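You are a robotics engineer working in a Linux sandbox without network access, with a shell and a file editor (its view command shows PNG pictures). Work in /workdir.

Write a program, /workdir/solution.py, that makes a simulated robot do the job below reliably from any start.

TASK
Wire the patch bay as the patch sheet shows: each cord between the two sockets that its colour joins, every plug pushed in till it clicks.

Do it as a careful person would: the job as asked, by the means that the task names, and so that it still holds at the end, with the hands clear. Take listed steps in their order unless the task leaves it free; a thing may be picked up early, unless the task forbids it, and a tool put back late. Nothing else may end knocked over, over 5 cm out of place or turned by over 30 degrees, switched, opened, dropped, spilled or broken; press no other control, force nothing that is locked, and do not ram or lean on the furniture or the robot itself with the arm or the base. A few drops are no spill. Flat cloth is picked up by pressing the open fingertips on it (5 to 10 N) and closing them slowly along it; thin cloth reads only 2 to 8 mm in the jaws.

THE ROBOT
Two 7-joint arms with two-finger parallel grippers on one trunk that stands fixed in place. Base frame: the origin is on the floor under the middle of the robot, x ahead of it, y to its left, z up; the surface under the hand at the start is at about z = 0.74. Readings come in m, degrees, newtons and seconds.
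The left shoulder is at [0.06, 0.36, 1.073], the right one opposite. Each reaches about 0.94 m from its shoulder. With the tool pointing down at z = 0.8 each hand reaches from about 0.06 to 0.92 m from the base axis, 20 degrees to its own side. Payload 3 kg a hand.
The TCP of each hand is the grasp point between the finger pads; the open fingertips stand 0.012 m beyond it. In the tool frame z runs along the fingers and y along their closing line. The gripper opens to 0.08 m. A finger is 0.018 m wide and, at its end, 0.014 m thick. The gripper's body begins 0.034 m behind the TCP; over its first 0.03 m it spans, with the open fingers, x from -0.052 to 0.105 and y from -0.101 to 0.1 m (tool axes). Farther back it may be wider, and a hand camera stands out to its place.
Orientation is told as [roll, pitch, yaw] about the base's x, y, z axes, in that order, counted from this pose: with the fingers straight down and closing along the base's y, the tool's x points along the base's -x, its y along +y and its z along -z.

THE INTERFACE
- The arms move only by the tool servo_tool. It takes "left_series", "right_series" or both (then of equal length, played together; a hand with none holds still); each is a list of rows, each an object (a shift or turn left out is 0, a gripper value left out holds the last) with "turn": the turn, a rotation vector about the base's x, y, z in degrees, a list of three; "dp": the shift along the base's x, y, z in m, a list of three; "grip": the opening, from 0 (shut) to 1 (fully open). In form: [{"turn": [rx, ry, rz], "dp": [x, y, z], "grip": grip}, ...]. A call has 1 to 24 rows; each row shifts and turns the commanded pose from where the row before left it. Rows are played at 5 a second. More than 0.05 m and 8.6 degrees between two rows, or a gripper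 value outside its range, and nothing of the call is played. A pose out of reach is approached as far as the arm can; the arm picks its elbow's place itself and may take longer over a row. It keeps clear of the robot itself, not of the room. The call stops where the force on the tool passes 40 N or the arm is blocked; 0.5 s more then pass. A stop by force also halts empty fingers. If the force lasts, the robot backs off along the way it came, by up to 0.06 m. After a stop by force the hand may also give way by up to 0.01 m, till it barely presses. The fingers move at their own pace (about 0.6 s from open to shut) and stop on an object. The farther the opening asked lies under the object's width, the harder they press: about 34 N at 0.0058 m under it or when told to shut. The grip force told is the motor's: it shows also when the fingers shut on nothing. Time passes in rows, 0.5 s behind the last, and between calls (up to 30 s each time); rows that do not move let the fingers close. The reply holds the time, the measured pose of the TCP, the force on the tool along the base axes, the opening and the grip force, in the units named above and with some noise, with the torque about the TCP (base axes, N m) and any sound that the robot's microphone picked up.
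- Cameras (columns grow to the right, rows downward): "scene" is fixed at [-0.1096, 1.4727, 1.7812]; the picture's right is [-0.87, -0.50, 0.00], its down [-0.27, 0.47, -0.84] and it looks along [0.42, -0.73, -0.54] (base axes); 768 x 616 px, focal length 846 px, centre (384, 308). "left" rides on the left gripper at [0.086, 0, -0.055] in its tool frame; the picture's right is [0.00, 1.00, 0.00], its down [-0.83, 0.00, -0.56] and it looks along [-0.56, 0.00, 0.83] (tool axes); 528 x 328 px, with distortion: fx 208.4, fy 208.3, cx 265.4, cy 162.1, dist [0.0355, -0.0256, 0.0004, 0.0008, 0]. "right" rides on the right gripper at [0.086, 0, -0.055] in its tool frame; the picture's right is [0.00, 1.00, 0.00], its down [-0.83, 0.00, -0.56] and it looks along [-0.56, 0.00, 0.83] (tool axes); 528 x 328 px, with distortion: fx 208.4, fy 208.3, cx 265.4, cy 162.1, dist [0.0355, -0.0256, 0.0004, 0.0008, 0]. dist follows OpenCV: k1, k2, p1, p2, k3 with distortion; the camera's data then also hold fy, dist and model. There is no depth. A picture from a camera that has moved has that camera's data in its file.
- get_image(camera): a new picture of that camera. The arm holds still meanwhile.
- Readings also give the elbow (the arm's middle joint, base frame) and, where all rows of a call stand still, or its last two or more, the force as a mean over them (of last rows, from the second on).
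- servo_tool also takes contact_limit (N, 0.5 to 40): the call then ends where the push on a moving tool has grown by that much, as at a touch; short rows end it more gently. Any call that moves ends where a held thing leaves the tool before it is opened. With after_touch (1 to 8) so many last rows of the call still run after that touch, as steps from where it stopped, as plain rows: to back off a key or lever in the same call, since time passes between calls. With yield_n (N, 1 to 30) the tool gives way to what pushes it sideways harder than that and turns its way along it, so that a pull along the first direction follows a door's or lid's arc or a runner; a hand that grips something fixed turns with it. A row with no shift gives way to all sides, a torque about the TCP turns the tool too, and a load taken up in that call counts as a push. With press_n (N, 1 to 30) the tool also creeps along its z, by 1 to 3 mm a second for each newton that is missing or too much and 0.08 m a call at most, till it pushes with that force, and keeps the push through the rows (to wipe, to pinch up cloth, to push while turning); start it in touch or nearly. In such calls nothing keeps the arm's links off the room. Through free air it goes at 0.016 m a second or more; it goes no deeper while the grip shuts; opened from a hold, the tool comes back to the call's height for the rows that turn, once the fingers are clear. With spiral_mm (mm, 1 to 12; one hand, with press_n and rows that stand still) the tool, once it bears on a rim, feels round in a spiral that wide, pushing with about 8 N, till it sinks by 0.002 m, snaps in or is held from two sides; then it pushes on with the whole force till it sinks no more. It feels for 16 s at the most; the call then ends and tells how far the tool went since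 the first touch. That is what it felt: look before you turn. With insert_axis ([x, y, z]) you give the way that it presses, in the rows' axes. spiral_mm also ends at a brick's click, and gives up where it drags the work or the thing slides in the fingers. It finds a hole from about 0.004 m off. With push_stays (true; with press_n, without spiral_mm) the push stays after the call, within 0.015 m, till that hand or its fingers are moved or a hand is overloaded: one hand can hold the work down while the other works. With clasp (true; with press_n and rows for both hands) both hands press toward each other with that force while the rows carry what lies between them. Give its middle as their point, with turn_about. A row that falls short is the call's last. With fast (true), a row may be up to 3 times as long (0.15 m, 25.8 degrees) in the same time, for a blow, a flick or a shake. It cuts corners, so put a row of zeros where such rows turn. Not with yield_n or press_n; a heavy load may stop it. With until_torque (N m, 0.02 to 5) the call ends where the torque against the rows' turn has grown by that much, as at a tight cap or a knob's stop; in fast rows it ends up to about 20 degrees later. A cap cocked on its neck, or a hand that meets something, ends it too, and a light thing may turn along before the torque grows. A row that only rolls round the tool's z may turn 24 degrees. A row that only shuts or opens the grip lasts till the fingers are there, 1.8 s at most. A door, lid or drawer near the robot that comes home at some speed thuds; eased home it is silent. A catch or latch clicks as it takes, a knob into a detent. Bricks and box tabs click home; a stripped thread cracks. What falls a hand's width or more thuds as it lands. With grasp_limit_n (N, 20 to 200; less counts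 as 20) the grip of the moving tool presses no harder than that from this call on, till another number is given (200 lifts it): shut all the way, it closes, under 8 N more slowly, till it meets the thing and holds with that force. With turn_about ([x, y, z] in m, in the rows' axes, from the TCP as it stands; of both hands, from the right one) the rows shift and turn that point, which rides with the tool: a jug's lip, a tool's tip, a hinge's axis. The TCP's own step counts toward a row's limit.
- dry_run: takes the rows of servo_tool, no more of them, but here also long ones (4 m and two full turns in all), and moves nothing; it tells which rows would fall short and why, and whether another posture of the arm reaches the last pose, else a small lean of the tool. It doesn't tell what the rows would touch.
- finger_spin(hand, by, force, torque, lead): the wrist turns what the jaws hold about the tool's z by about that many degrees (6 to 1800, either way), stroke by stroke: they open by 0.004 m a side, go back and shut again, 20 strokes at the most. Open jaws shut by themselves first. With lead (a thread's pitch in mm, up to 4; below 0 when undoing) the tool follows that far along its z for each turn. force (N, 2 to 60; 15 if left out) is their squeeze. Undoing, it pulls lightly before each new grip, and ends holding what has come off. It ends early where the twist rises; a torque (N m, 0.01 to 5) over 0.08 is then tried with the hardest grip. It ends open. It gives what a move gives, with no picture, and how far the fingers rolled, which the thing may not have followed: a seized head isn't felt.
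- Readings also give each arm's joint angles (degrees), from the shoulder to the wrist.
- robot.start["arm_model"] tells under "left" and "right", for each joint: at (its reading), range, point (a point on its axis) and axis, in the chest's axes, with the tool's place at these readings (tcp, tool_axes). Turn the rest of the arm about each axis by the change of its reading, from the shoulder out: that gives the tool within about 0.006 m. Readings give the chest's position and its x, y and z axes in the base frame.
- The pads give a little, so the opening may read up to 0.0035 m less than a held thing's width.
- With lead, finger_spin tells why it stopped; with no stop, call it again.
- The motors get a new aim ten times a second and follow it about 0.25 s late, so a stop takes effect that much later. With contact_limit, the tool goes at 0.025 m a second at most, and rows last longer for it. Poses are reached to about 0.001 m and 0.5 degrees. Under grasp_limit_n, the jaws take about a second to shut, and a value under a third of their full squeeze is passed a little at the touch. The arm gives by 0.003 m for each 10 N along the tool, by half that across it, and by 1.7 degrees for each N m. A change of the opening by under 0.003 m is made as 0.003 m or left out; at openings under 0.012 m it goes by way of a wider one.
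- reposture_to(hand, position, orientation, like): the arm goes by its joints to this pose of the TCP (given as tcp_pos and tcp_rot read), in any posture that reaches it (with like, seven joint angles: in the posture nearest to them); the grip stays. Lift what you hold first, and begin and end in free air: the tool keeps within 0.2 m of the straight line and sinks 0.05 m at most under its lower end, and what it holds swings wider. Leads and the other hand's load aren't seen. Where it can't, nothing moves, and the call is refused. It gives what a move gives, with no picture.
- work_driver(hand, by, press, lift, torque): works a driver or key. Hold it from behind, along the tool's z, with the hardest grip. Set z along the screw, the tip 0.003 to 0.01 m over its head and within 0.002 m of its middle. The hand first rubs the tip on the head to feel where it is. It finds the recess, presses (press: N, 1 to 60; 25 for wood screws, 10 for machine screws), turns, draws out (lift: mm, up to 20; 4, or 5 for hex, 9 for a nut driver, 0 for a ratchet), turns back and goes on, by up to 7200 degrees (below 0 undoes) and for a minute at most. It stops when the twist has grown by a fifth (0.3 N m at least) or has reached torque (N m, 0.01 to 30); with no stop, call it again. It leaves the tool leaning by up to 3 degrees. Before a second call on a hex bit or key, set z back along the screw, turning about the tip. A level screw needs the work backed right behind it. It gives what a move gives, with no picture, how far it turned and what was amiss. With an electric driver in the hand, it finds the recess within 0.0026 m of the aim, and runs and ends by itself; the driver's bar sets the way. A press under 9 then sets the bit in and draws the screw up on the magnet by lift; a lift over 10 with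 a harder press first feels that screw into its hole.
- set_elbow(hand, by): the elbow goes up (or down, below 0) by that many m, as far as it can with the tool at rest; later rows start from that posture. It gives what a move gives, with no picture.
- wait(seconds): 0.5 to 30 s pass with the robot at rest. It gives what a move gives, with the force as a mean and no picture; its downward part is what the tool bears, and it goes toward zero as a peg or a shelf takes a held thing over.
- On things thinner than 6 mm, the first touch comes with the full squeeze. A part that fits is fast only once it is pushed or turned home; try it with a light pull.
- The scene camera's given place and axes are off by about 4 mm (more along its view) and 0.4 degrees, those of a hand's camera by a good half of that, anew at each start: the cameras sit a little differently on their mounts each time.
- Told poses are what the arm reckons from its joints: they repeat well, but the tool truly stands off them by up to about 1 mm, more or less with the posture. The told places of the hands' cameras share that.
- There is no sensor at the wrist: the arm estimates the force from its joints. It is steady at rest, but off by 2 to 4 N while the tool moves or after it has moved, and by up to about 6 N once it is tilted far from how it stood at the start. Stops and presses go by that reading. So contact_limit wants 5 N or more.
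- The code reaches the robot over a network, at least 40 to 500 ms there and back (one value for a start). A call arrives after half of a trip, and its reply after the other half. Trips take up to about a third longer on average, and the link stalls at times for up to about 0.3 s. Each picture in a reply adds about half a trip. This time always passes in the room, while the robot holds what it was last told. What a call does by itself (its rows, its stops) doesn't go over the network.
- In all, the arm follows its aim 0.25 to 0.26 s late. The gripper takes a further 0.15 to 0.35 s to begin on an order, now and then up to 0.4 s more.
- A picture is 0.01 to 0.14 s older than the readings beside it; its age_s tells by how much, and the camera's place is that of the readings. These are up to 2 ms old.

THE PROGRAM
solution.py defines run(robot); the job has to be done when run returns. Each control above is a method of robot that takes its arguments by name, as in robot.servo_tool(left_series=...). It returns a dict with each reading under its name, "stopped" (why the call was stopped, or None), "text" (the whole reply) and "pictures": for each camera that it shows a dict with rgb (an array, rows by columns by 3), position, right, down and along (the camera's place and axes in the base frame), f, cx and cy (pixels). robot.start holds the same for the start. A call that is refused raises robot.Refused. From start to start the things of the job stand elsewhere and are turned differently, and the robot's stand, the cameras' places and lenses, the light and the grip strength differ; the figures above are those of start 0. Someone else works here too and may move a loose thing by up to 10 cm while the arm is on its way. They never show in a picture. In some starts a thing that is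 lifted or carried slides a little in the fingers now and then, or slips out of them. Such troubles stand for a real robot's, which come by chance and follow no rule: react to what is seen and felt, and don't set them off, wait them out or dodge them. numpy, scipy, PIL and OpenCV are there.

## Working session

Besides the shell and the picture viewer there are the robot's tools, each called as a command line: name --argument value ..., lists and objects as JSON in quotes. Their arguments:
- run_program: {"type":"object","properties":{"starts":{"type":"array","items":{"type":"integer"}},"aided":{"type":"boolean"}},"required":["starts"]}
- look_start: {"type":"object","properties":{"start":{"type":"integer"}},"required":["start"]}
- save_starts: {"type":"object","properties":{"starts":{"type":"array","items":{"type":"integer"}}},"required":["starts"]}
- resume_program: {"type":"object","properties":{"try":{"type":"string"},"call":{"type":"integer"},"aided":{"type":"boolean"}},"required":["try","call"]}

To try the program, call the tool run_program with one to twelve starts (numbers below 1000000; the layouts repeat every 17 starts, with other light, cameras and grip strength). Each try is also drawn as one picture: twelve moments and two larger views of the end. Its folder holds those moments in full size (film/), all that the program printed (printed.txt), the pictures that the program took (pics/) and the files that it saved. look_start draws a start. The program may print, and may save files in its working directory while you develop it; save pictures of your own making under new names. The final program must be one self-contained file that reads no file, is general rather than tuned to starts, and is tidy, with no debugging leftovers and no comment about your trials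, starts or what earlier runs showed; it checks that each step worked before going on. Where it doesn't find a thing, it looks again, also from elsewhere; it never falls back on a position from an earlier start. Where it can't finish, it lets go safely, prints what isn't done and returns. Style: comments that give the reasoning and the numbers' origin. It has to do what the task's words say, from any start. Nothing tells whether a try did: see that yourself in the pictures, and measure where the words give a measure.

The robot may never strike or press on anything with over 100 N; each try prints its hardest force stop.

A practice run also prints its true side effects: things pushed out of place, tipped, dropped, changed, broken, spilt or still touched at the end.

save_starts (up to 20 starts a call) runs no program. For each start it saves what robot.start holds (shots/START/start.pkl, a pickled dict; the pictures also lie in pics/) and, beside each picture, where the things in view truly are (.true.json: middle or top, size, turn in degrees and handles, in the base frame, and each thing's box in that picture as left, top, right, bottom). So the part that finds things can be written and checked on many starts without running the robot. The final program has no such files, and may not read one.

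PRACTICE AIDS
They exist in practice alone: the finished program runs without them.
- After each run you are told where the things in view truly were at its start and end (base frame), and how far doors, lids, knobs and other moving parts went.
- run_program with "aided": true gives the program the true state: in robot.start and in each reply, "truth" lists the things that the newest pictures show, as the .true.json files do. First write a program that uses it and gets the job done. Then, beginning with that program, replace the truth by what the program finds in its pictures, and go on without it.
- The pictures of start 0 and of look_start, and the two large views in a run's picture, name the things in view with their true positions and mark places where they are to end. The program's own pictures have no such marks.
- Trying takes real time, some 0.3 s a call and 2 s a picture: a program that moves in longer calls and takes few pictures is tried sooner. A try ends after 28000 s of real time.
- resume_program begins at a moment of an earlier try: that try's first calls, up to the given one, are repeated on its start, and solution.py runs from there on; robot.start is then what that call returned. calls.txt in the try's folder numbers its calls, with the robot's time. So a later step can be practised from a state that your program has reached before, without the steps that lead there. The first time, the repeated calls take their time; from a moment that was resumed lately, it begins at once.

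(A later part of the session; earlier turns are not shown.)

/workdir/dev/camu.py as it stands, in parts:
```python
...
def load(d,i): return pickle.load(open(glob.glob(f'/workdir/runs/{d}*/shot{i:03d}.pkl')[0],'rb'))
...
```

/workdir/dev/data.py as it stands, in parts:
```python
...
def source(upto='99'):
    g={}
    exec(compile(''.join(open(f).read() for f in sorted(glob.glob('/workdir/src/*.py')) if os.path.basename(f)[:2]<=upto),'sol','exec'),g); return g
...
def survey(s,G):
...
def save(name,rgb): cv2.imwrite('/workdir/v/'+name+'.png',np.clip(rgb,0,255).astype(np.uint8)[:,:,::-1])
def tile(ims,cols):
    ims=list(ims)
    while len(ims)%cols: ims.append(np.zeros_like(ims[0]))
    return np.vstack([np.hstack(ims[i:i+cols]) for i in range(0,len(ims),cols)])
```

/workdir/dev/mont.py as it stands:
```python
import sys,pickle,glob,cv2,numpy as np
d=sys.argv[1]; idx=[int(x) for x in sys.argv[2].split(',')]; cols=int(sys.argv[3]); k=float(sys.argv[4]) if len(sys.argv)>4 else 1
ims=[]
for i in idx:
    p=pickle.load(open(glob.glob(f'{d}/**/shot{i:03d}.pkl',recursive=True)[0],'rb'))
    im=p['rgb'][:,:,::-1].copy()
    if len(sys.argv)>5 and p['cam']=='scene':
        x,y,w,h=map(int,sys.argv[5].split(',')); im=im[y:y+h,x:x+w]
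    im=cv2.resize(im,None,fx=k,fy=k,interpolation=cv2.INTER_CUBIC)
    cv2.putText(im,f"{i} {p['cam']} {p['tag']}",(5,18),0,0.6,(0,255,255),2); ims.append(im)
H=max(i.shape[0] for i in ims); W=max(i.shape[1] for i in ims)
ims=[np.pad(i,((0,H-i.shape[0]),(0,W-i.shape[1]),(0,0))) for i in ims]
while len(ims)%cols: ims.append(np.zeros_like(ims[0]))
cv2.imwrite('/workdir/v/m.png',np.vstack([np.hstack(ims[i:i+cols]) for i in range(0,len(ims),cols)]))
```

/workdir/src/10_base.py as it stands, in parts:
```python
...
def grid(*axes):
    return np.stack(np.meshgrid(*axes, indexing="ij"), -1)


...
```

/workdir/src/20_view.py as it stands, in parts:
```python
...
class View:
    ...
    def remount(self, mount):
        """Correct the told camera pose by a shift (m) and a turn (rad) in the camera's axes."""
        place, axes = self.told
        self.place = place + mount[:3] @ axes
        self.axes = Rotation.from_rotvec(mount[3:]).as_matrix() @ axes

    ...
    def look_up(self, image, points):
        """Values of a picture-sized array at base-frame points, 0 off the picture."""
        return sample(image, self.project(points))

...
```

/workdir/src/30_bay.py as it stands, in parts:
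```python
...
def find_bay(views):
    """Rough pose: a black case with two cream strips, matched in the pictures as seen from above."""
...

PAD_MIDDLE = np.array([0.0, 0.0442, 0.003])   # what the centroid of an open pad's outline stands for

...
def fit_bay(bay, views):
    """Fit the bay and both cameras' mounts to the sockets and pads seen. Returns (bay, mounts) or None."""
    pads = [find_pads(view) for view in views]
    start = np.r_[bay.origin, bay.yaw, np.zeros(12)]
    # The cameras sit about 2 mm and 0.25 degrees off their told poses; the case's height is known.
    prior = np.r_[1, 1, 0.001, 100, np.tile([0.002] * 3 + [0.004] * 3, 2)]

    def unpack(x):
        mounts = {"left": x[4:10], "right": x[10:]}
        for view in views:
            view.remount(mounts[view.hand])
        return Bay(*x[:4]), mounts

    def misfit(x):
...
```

View /workdir/start0/pics/000_scene.png

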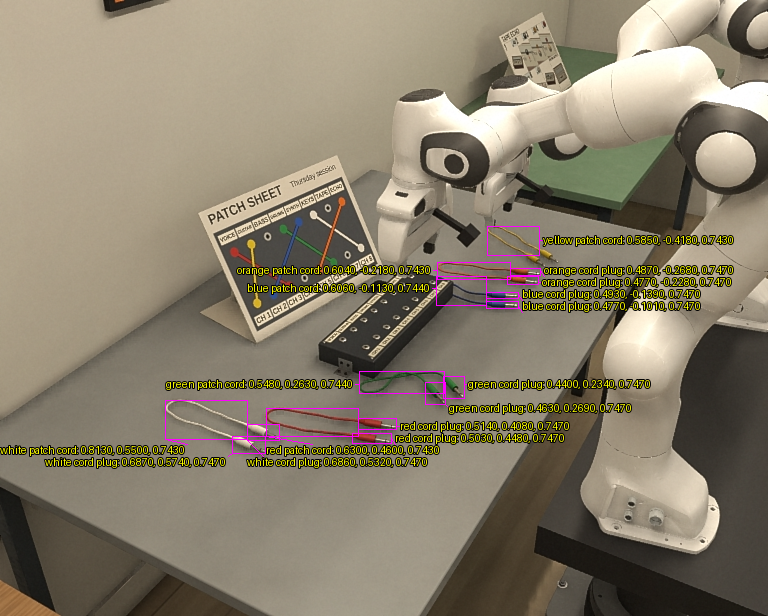

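```bash
cd /workdir && python dev/mont.py runs/006_start3 0,1,2,3,4,5,6,7,8,9 3 1; ls runs/006_start3; python -c "
import pickle
s=pickle.load(open('shots/3/start.pkl','rb'))
print(s.keys()); print(s['arm_model'])
"; cat shots/3/pics/*scene*.true.json | head -c 2500
```

```text
calls.txt
film
film.png
pics
printed.txt
shot000.pkl
shot001.pkl
shot002.pkl
shot003.pkl
shot004.pkl
shot005.pkl
shot006.pkl
shot007.pkl
shot008.pkl
shot009.pkl
solution.py
dict_keys(['stopped', 'text', 'time', 'left_tcp_pos', 'left_tcp_rot', 'left_wrist_force', 'left_moment', 'left_gripper_width', 'left_finger_force', 'left_joint angles', 'left_elbow', 'right_tcp_pos', 'right_tcp_rot', 'right_wrist_force', 'right_moment', 'right_gripper_width', 'right_finger_force', 'right_joint angles', 'right_elbow', 'chest position', 'chest axes', 'pictures', 'arm_model'])
{'left': {'at': [11.1, -7.96, 4.97, 135.11, 0.85, 52.83, 15.49], 'range': [[-164.0, 164.0], [-99.0, 99.0], [-164.0, 164.0], [6.0, 174.0], [-164.0, 164.0], [-33.0, 179.0], [-209.0, 119.0]], 'point': [[0.06, 0.36, 0.0], [0.06, 0.36, 0.0], [0.0171, 0.3684, 0.313], [0.0956, 0.3457, 0.3243], [0.4381, 0.2495, 0.158], [0.4381, 0.2495, 0.158], [0.5229, 0.226, 0.051]], 'axis': [[0.0, 0.0, -1.0], [0.1925, 0.9813, 0.0], [0.1359, -0.0266, -0.9904], [0.2759, 0.9611, 0.012], [-0.7678, 0.2128, 0.6043], [0.2672, 0.9636, 0.0001], [0.0, -0.0001, 1.0]], 'slides': [False, False, False, False, False, False, False], 'tcp': [0.5229, 0.226, -0.049], 'tool_axes': [[-1.0, 0.0001, 0.0001], [0.0001, 1.0, 0.0001], [0.0, 0.0001, -1.0]]}, 'right': {'at': [7.18, -7.88, 5.48, 126.01, 0.77, 61.8, 12.27], 'range': [[-164.0, 164.0], [-99.0, 99.0], [-164.0, 164.0], [6.0, 174.0], [-164.0, 164.0], [-33.0, 179.0], [-209.0, 119.0]], 'point': [[0.06, -0.36, 0.0], [0.06, -0.36, 0.0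], [0.017, -0.3654, 0.313], [0.0968, -0.3474, 0.3243], [0.4655, -0.2665, 0.2158], [0.4655, -0.2665, 0.2158], [0.5516, -0.2479, 0.1088]], 'axis': [[0.0, 0.0, 1.0], [-0.1249, 0.9922, 0.0], [-0.136, -0.0171, 0.9906], [-0.2181, 0.9758, -0.0131], [0.8617, 0.1863, -0.472], [-0.2119, 0.9773, -0.0012], [0.001, -0.001, -1.0]], 'slides': [False, False, False, False, False, False, False], 'tcp': [0.5517, -0.248, 0.0088], 'tool_axes': [[-1.0, 0.0006, -0.001], [0.0006, 1.0, -0.001], [0.001, -0.001, -1.0]]}}
{"time_s": 0.0, "things": [{"name": "green patch cord", "centre": [0.703, 0.161, 0.744], "corners": [[0.783, 0.163, 0.742], [0.777, 0.189, 0.742], [0.627, 0.164, 0.747], [0.609, 0.125, 0.747]], "top_z": 0.747, "box": [320, 159, 390, 231]}, {"name": "green cord plug", "centre": [0.579, 0.139, 0.747], "size": [0.014, 0.014, 0.073], "yaw": -114.0, "tilt": 90, "foot_top_z": [0.74, 0.754], "box": [284, 227, 323, 237]}, {"name": "green cord plug", "centre": [0.596, 0.178, 0.747], "size": [0.014, 0.014, 0.073], "yaw": -114.0, "tilt": 90, "foot_top_z": [0.739, 0.755], "box": [281, 206, 320, 216]}, {"name": "red patch cord", "centre": [0.69, 0.292, 0.743], "corners": [[0.772, 0.299, 0.742], [0.766, 0.326, 0.742], [0.595, 0.287, 0.747], [0.607, 0.246, 0.747]], "top_z": 0.747, "box": [272, 107, 348, 179]}, {"name": "red cord plug", "centre": [0.575, 0.237, 0.747], "size": [0.014, 0.014, 0.073], "yaw": -74.0, "tilt": 90, "foot_top_z": [0.74, 0.754], "box": [261, 178, 289, 206]}, {"name": "red cord plug", "centre": [0.563, 0.277, 0.747], "size": [0.014, 0.014, 0.073], "yaw": 107.0, "tilt": 90, "foot_top_z": [0.74, 0.754], "box": [245, 164, 273, 193]}, {"name": "white patch cord", "centre": [0.654, 0.388, 0.743], "corners": [[0.735, 0.379, 0.742], [0.734, 0.405, 0.742], [0.561, 0.407, 0.747], [0.562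, 0.365, 0.747]], "top_z": 0.747, "box": [226, 84, 311, 143]}, {"name": "white cord plug", "centre": [0.528, 0.364, 0.747], "size": [0.014, 0.014, 0.073], "yaw": 92.0, "tilt": 90, "foot_top_z": [0.74, 0.754]}, {"name": "white cord plug", "centre": [0.527, 0.406, 0.747], "size": [0.014, 0.014, 0.073], "yaw": -89.0, "tilt": 90, "foot_top_z": [0.74, 0.754], "box": [193, 124, 227, 146]}, {"name": "blue patch cord", "centre": [0.632, -0.269, 0.743], "corners": [[0.714, -0.268, 0.742], [0.533, -0.249, 0.747], [0.552, -0.286, 0.747], [0.702, -0.302, 0.742]], "top_z": 0.747, "box": [470, 378, 495, 411]}, {"name": "blue cord plug", "centre": [0.523, -0.301, 0.747], "size": [0.014, 0.014, 0.073], "yaw": -63.0, "tilt": 90, "foot_top_z": [0.74, 0.754]}, {"name": "blue cord plug", "centre": [0.504, -0.264, 0.747], "size": [0.014, 0.014, 0.073], "yaw": 117.0, "tilt": 90, "foot_top_z": [0.74, 0.755]}, {"name": "orange patch cord", "centre": [0.768, -0.425, 0.743], "corners": [[0.849, -0.426, 0.742], [0.681, -0.385, 0.747], [0.673, -0.426, 0.747], [0.842, -0.455, 0.742]], "top_z": 0.747, "box": [512, 412, 611, 471]}, {"name": "orange cord plug", "centre": [0.64, -0.419, 0.747], "size": [0.01
```

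View /workdir/v/m.png

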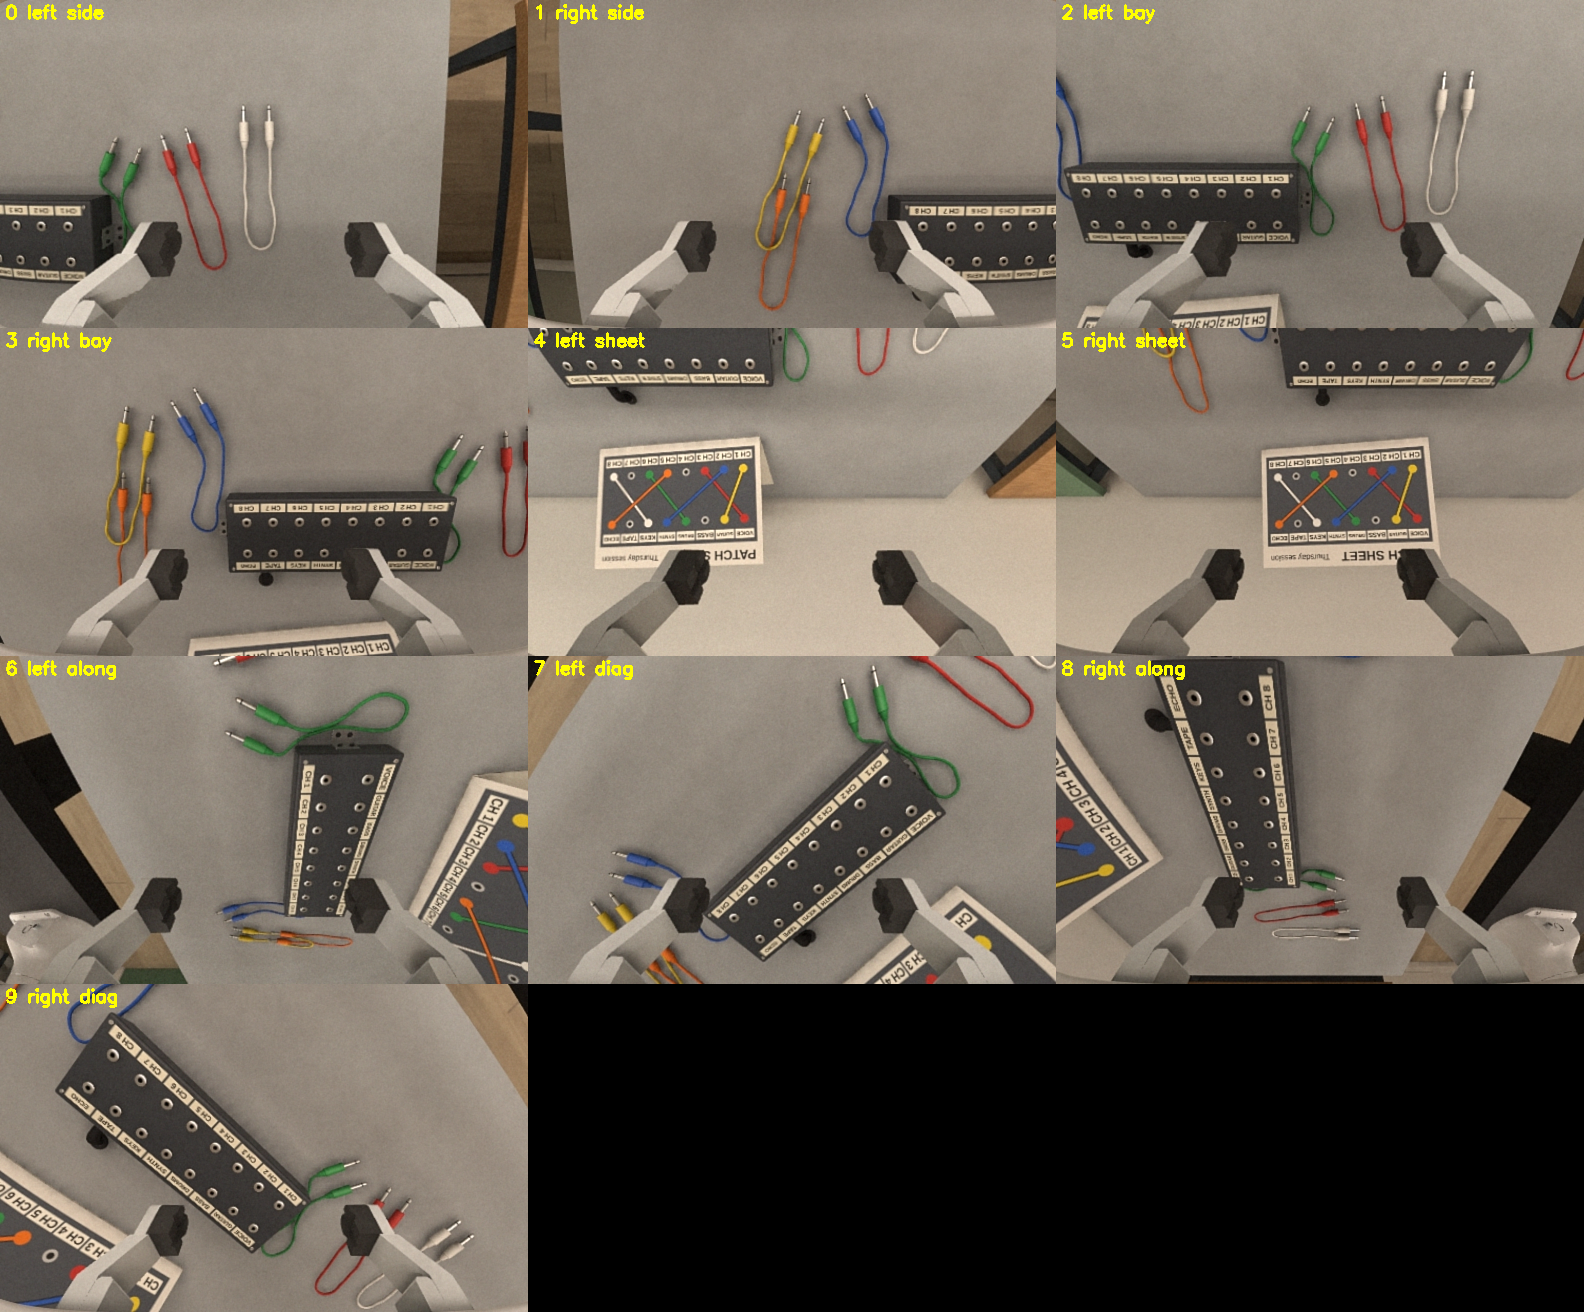

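```bash
cd /workdir && python - <<'E'
import pickle,glob
for d in ['002','003','004']:
    for f in sorted(glob.glob(f'runs/{d}_start16/shot*.pkl')):
        p=pickle.load(open(f,'rb')); print(f[5:8],f[-7:-4],p['cam'],p['tag'],end=' | ')
    print()
E
cat dev/e2.py dev/e3.py
```

```text
002 000 left survey | 002 001 right bay | 002 002 right sheet | 002 003 left pre | 002 004 scene  | 002 005 left pre2 | 002 006 scene  | 002 007 scene  | 002 008 left held | 002 009 left held | 002 010 scene  | 002 011 left held | 002 012 scene  | 002 013 scene  | 002 014 scene  | 002 015 scene  | 
003 000 scene grasp | 003 001 scene hang | 003 002 scene touch | 003 003 scene lay | 003 004 scene above | 003 005 left above | 003 006 left near | 003 007 scene in | 003 008 left in | 003 009 scene out | 003 010 left out | 
004 000 left pre | 004 001 scene grasp | 004 002 scene up | 004 003 scene above | 004 004 left near | 004 005 scene in | 004 006 scene out | 004 007 left out | 004 008 scene later | 
def sock(row,k): return np.array([0.6348+0.06*row,0.161-0.046*(k-1),0.778])
def pick(b,h,c,yaw,tilt):
    ax=np.array([np.cos(np.radians(yaw)),np.sin(np.radians(yaw)),0])
    c=np.array(c); tip=c-0.0365*ax
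    zt=0.74+0.012*np.cos(np.radians(tilt))+0.009*np.sin(np.radians(tilt))+0.0007
    g=tip+0.052*ax; g[2]=zt
    R=tool(yaw,tilt)
    b.move(h,g+[0,0,0.10],R,grip=0.35)
    b.move(h,g+[0,0,0.015],R)
    b.move(h,g,R,step=0.005,contact_limit=8)
    b.grip(h,0); b.pic('scene','grasp')
    p,R=b.pose(h)
    return R.T@(tip-p), R.T@(-ax)
def insert(b,h,s,tip,R):
    p=s+[0,0,0.03]-R@tip
    b.move(h,p,R); b.pic('scene','above'); b.pic(h,'above')
    b.move(h,s+[0,0,0.004]-R@tip,R,step=0.01); b.pic(h,'near')
    for i in range(3):
        r=b.move(h,b.pose(h)[0]+[0,0,-0.006],R,step=0.003,contact_limit=8,tag='in')
        if r['stopped']: break
    r=b.call('servo_tool',**{h+'_series':[{}]*10},press_n=25,spiral_mm=4,insert_axis=[0,0,-1]); b.show(h,'press'); print(r['text'])
    print('tip',b.pose(h)[0]+b.pose(h)[1]@tip)
    b.pic('scene','in'); b.pic(h,'in')
    b.grip(h,0.35)
    p,R=b.pose(h)
    b.move(h,p-0.06*R[:,2],R)
    b.move(h,p+[-0.12,0,0.2],tool(0,-10)); b.pic('scene','out'); p=b.pic(h,'out')
    print([t for t in p['read']['truth'] if 'green' in t['name']])
def run(robot):
    b=B(robot)
    b.move('right',[0.50,-0.35,1.05],tool(0,0))
    tip,a=pick(b,'left',[0.443,0.18,0.747],-6,48); print(tip,a)
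    b.move('left',[0.45,0.18,0.90],tool(0,20))
    b.move('left',[0.42,0.12,1.14],tool(0,0)); b.pic('scene','hang')
    b.move('left',[0.40,0.10,1.06],tool(0,-10)); b.pic('scene','touch')
    b.move('left',[0.55,0.06,0.93],tool(0,-30)); b.pic('scene','lay')
    insert(b,'left',sock(1,4),tip,tool(0,-42))
def sock(row,k): return np.array([0.631+0.057*row,0.021-0.044*(k-4),0.789])
def pick3(b,h,c,ax,tilt):
    ax=np.array(ax,float); ax/=np.linalg.norm(ax); yaw=np.degrees(np.arctan2(ax[1],ax[0]))
    c=np.array(c); tip=c-0.0365*ax
    R=tool(yaw,tilt)
    g=tip+0.050*ax-0.004*R[:,2]
    zt=0.74+0.012*np.cos(np.radians(tilt))+0.009*np.sin(np.radians(tilt))+0.0007
    g[2]=max(g[2],zt)
    b.move(h,g+[0,0,0.10],R,grip=0.35); b.pic(h,'pre')
    b.move(h,g+[0,0,0.015],R)
    b.move(h,g,R,step=0.005,contact_limit=8)
    b.grip(h,0); b.pic('scene','grasp')
    p,R=b.pose(h)
    return R.T@(tip-p), R.T@(-ax)
def insert(b,h,s,tip,a,yaw):
    R=tool(yaw,-np.degrees(np.arctan2(a[0],a[2])))
    p=s+[0,0,0.03]-R@tip
    b.move(h,p,R); b.pic('scene','above')
    b.move(h,s+[0,0,0.004]-R@tip,R,step=0.01); b.pic(h,'near')
    r=b.move(h,s+[0,0,-0.032]-R@tip,R,step=0.004,contact_limit=8,tag='in')
    print('tip',b.pose(h)[0]+b.pose(h)[1]@tip)
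    r=b.call('servo_tool',**{h+'_series':[{}]*3},press_n=20,spiral_mm=4,insert_axis=[0,0,-1]); b.show(h,'press')
    print('tip',b.pose(h)[0]+b.pose(h)[1]@tip)
    b.pic('scene','in')
    b.grip(h,0.35)
    p,R=b.pose(h)
    b.move(h,p-0.06*R[:,2],R)
    b.move(h,p+[-0.12,0,0.2],tool(0,-10)); b.pic('scene','out'); p=b.pic(h,'out')
    print([t for t in p['read']['truth'] if 'green' in t['name']])
def run(robot):
    b=B(robot)
    tip,a=pick3(b,'left',[0.551,0.09,0.761],[0.028,0.003,0.018],12); print(tip,a)
    b.move('left',[0.55,0.09,0.88],tool(0,0)); b.pic('scene','up')
    insert(b,'left',sock(0,6),tip,a,0)
    b.call('wait',seconds=5); b.pic('scene','later')
```

```bash
cd /workdir && python - <<'E'
import pickle,cv2,numpy as np
ims=[]
for d,i in [('002',5),('002',9),('003',5),('003',6),('003',8),('003',10),('004',0),('004',4),('004',7)]:
    ims.append(pickle.load(open(f'runs/{d}_start16/shot{i:03d}.pkl','rb'))['rgb'][:,:,::-1])
cv2.imwrite('v/m.png',np.vstack([np.hstack(ims[i:i+3]) for i in (0,3,6)]))
E
```

```text
(no output)
```

View /workdir/v/m.png

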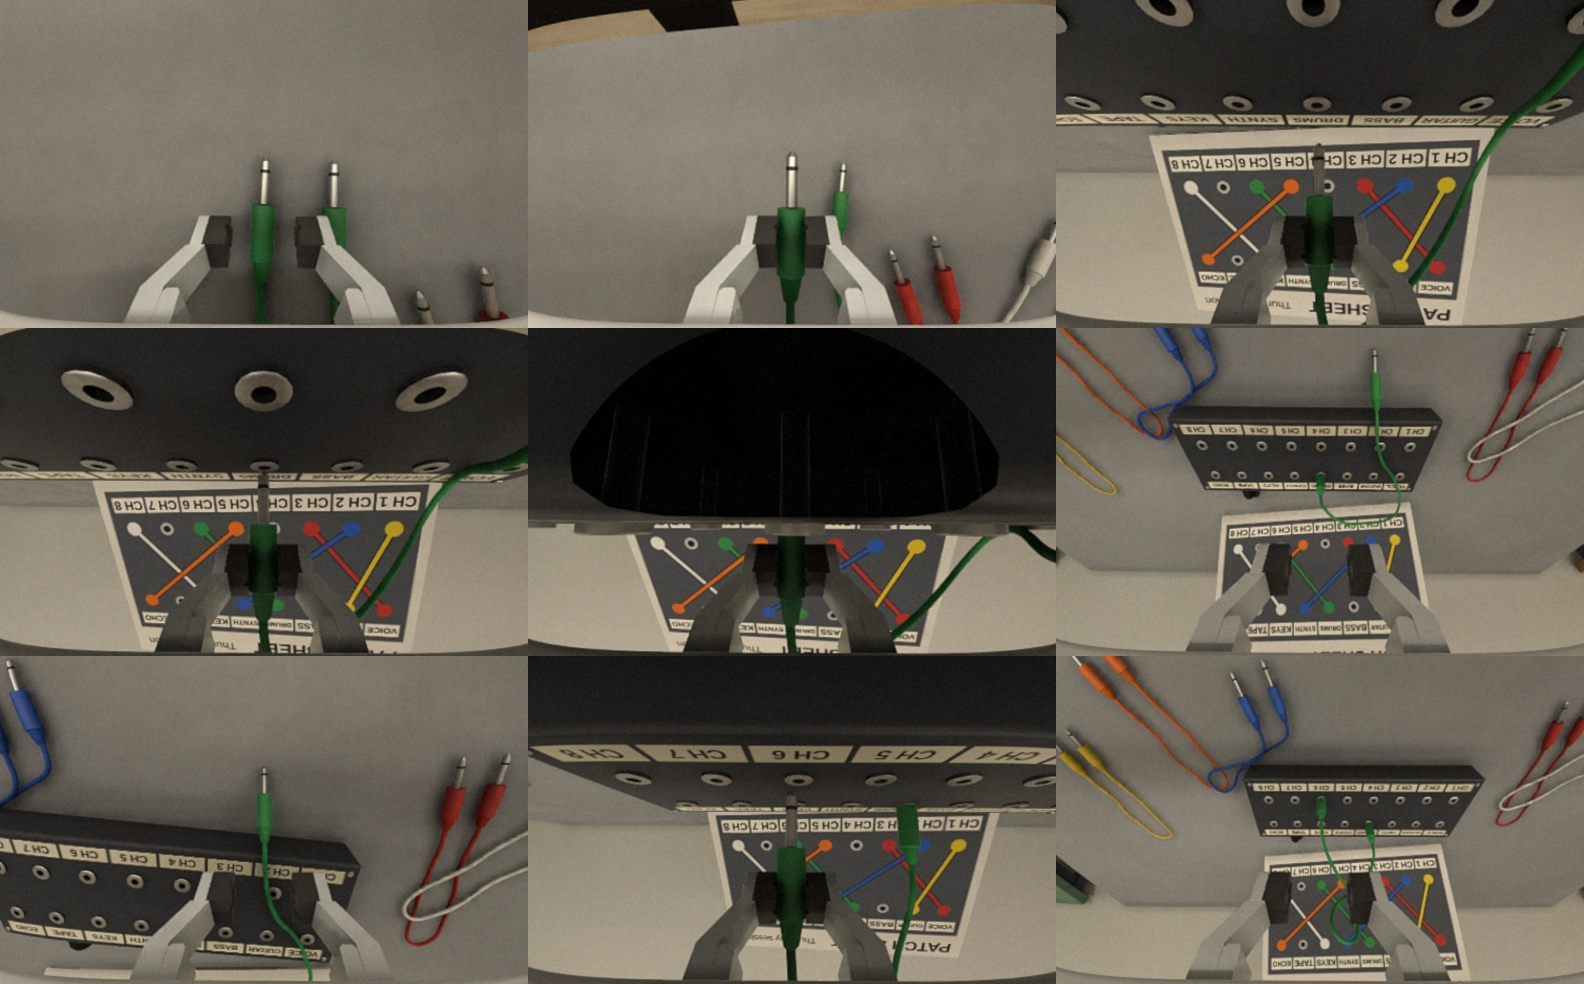

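```bash
cd /workdir && sed -i 's/PAD_MIDDLE = np.array(\[0.0, 0.0442, 0.003\])/PAD_MIDDLE = np.array([-0.0021, 0.046, 0.003])/' src/30_bay.py && cat > dev/t1.py <<'E'
from data import *
G=source(); globals().update({k:v for k,v in G.items() if not k.startswith('__')})
ims=[]; H={}
fits={}
for s in range(17):
    V=survey(s,G); bay=find_bay(V[2:4]); bay,m=fit_bay(bay,[v for v in V if v.tag!='sheet']); 
    for v in V: v.remount(m[v.hand])
    fits[s]=(bay.origin,bay.yaw,m)
    print(s,bay.origin,round(bay.yaw,2),m['left'][:3]*1e3,m['right'][:3]*1e3,sum(map(len,fit_bay.debug[1])),'%.2f'%np.sqrt(np.mean(fit_bay.debug[2]**2)))
    xs,ys=np.arange(0.9,0.3,-0.0025),np.arange(0.7,-0.7,-0.0025)
    tot=0;w=1e-6
    for v in V[:4]:
        P=grid(xs,ys,[0.747])[:,:,0]
        k=v.look_up(v.free,P)*np.exp(-((P-v.place)[...,1]/0.09)**2/2)+0
        k=k*1e6
        tot=tot+k[...,None]*v.look_up(v.rgb,P); w=w+k
    im=(tot/w[...,None]).astype(np.uint8).copy(); cv2.putText(im,str(s),(5,230),0,0.7,(255,255,0),2); ims.append(im)
    for v in V[:2]:
        ref=np.median(v.rgb[v.free>0],0)
        for t in v.truth:
            if 'plug' in t['name']:
                c=v.look_up(v.rgb,np.array([t['centre']])+[0,0,0.0])[0]
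                a=np.radians(t['yaw']+90); a=np.array([np.cos(a),np.sin(a),0]); a*=np.sign(a[0])
                p=np.array([t['centre']])+0.01*a
                if v.look_up(v.free,p)[0]>0.9 and abs(p[0,1]-v.place[1])<0.25: H.setdefault(t['name'].split()[0],[]).append(v.look_up(v.rgb,p)[0]/ref)
pickle.dump(fits,open('dev/fits.pkl','wb'))
save('m',tile(ims,3))
for k,c in H.items():
    c=np.array(c,np.float32); h=cv2.cvtColor(c[None],cv2.COLOR_RGB2HSV)[0]; h[:,0]=(h[:,0]+60)%360-60
    print(k,len(c),np.percentile(h,[2,50,98],axis=0).T.round(2).tolist())
E
PYTHONPATH=dev python dev/t1.py
```

```text
Traceback (most recent call last):
  File "/workdir/dev/t1.py", line 1, in <module>
    from data import *
  File "/workdir/dev/data.py", line 2, in <module>
    import numpy as np, cv2
ModuleNotFoundError: No module named 'cv2'
```

View /workdir/v/m.png

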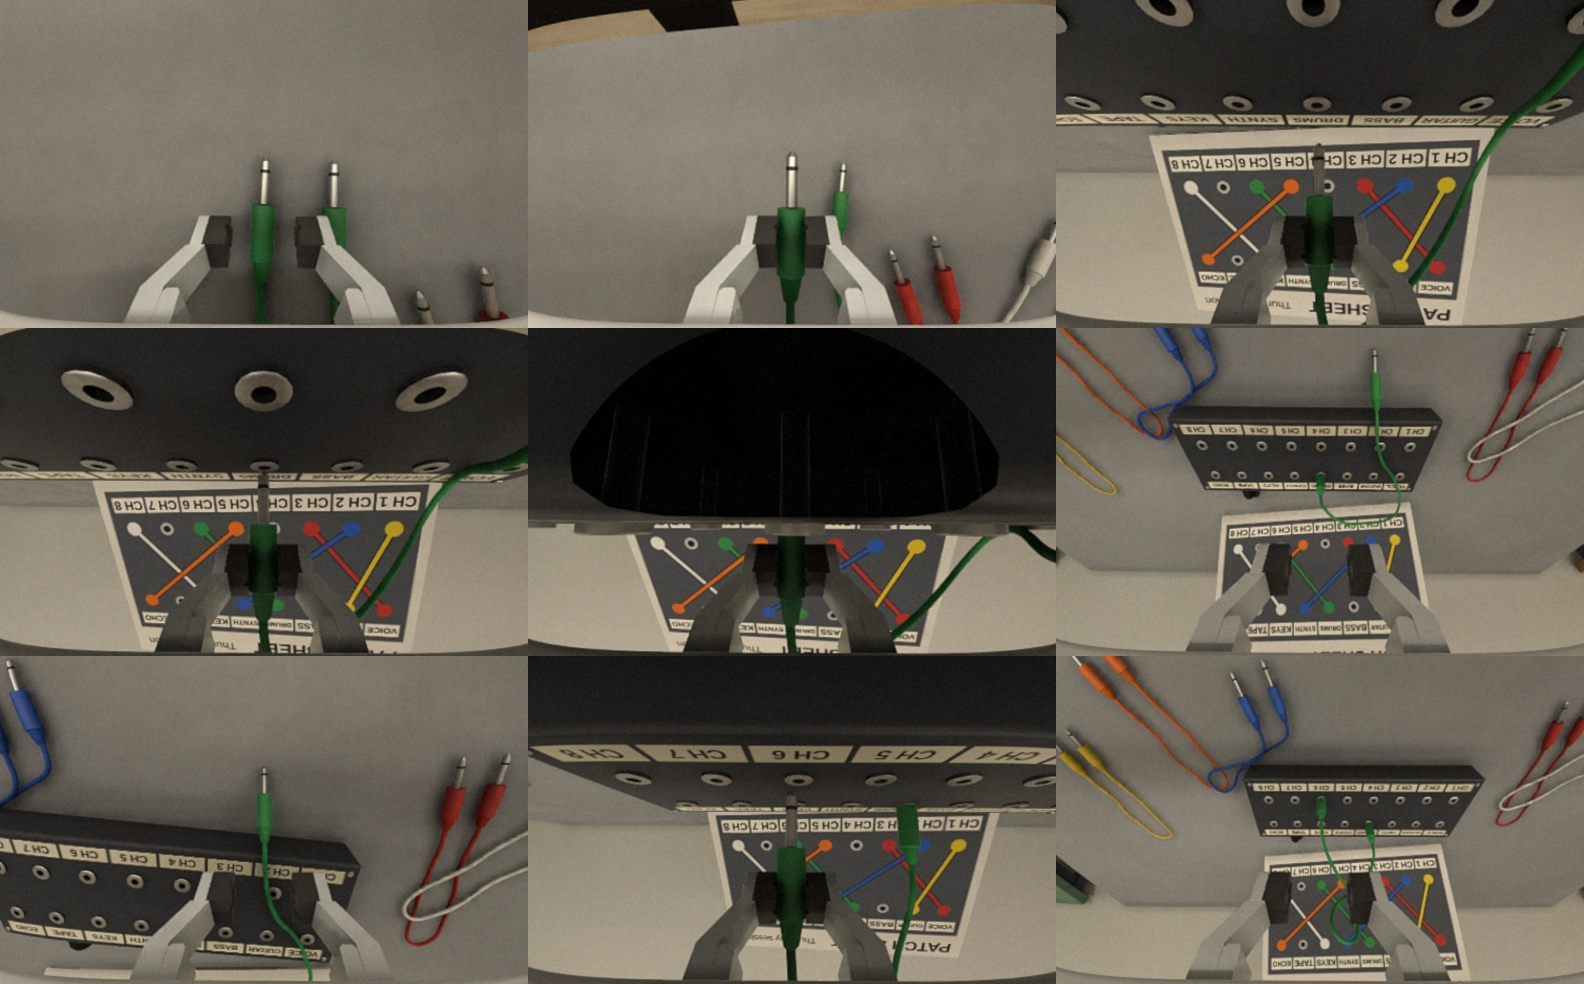

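```bash
cd /workdir && python dev/t1.py
```

```text
0 [0.6599 0.1006 0.7877] 0.07 [ 1.6323  0.199  -0.3852] [-3.4529  1.9829 -0.4352] 10 0.62
1 [0.6583 0.0998 0.7875] -0.01 [1.767  0.0165 0.275 ] [-0.3365  1.3096 -5.1946] 10 0.49
2 [0.61   0.0497 0.788 ] -0.13 [ 1.7936 -0.5134 -2.0497] [1.5463 0.7019 1.5863] 9 0.27
3 [ 0.7105 -0.0508  0.7885] -0.08 [1.8291 1.1407 1.6869] [ 1.8183 -1.2937 -3.829 ] 12 0.34
4 [0.6098 0.0004 0.7872] 0.05 [-1.5193  2.861  -2.0226] [-0.1883 -0.0318 -2.6842] 10 0.52
5 [ 0.6598 -0.0008  0.7882] -0.11 [-0.0657  1.2562 -5.8113] [-1.2933 -3.325  -0.0793] 10 0.28
6 [0.6098 0.0002 0.7879] 0.0 [-1.2059  2.3748 -4.8679] [ 0.954  -2.3356  2.5953] 10 0.41
7 [0.6087 0.1002 0.7875] -0.03 [-1.0008 -1.2255 -3.0258] [0.8454 0.0988 3.084 ] 11 0.23
8 [ 0.6604 -0.0993  0.7878] -0.01 [-0.5627 -2.955  -0.0484] [ 1.304   0.8202 -4.6421] 12 0.39
9 [ 0.6099 -0.0498  0.7874] 0.06 [0.9095 1.6071 3.4   ] [-2.4135 -0.0639  2.7722] 13 0.51
10 [ 0.6589 -0.0504  0.7878] -0.12 [ 1.2618  1.1177 -3.3086] [0.7423 1.5774 1.5657] 12 0.41
11 [ 0.6091 -0.0503  0.7874] -0.13 [-0.8845 -0.1233  1.1685] [1.9564 1.1333 0.9683] 11 0.33
12 [0.6097 0.1009 0.7877] 0.08 [-0.9168  3.0448 -0.251 ] [-0.7832 -0.6909 -1.8062] 14 0.40
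13 [0.6109 0.1498 0.7874] -0.16 [ 1.4472  3.0052 -3.8879] [ 1.2179 -0.215  -2.3858] 10 0.54
14 [ 0.6092 -0.0504  0.7874] -0.08 [0.7663 0.2139 7.3224] [0.2803 0.5452 4.9481] 13 0.34
15 [0.6094 0.0498 0.7878] -0.1 [ 0.01    2.4455 -4.898 ] [-0.4293  1.488   4.0708] 11 0.42
16 [ 0.6604 -0.0001  0.7876] 0.0 [ 0.4121  2.4545 -3.0594] [-0.7301  1.66    4.6826] 13 0.57
green 27 [[128.5, 131.04, 132.39], [0.28, 0.48, 0.55], [0.76, 1.01, 1.12]]
red 33 [[1.1, 2.0, 2.82], [0.57, 0.6, 0.71], [1.21, 1.35, 1.42]]
white 33 [[18.5, 38.08, 148.81], [0.01, 0.03, 0.05], [1.48, 1.64, 1.75]]
orange 32 [[19.68, 20.97, 22.93], [0.67, 0.73, 0.8], [1.41, 1.59, 1.7]]
blue 19 [[223.2, 224.22, 225.46], [0.55, 0.59, 0.64], [1.05, 1.22, 1.34]]
```

View /workdir/v/m.png

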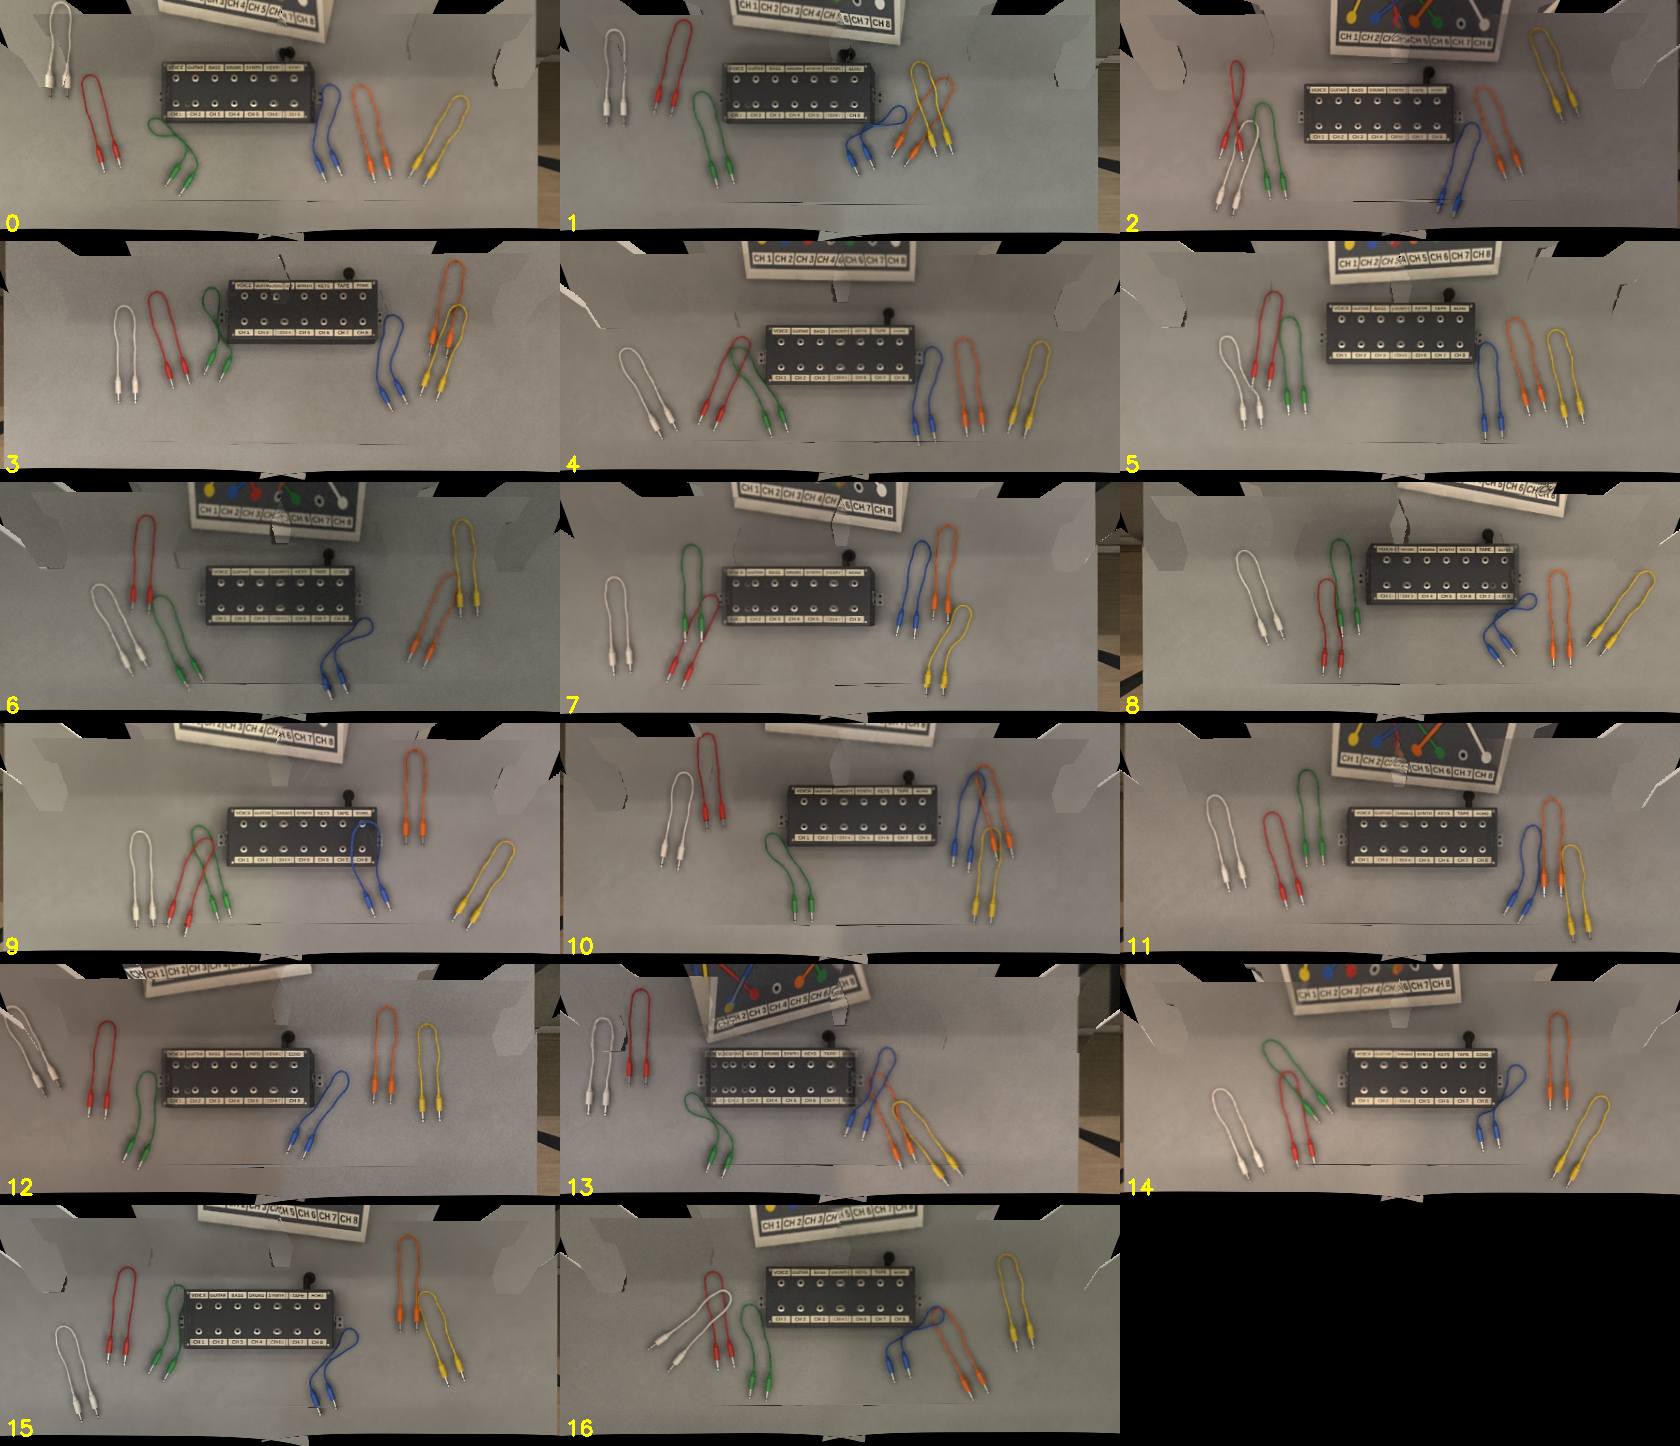

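```bash
cd /workdir && sed -i 's/np.tile(\[0.002\] \* 3 + \[0.004\] \* 3, 2)/np.tile([0.002, 0.002, 0.004, 0.004, 0.004, 0.004], 2)/; s/The cameras sit about 2 mm and 0.25 degrees off their told poses; the case.s height is known./The cameras sit about 2 mm (more along the view) and 0.25 degrees off their told poses./' src/30_bay.py && cat > dev/t2.py <<'E'
from data import *
G=source(); globals().update({k:v for k,v in G.items() if not k.startswith('__')})
ims=[]
for s,i in [(13,4),(2,4),(8,5),(6,5)]:
    V=survey(s,G); ims.append(V[i].rgb)
big=cv2.resize(survey(2,G)[4].rgb[80:290,0:320],None,fx=3.3,fy=3.3,interpolation=cv2.INTER_CUBIC)
save('m',np.vstack([tile(ims,2),big[:,:1056]]))
E
python dev/t2.py
```

```text
(no output)
```

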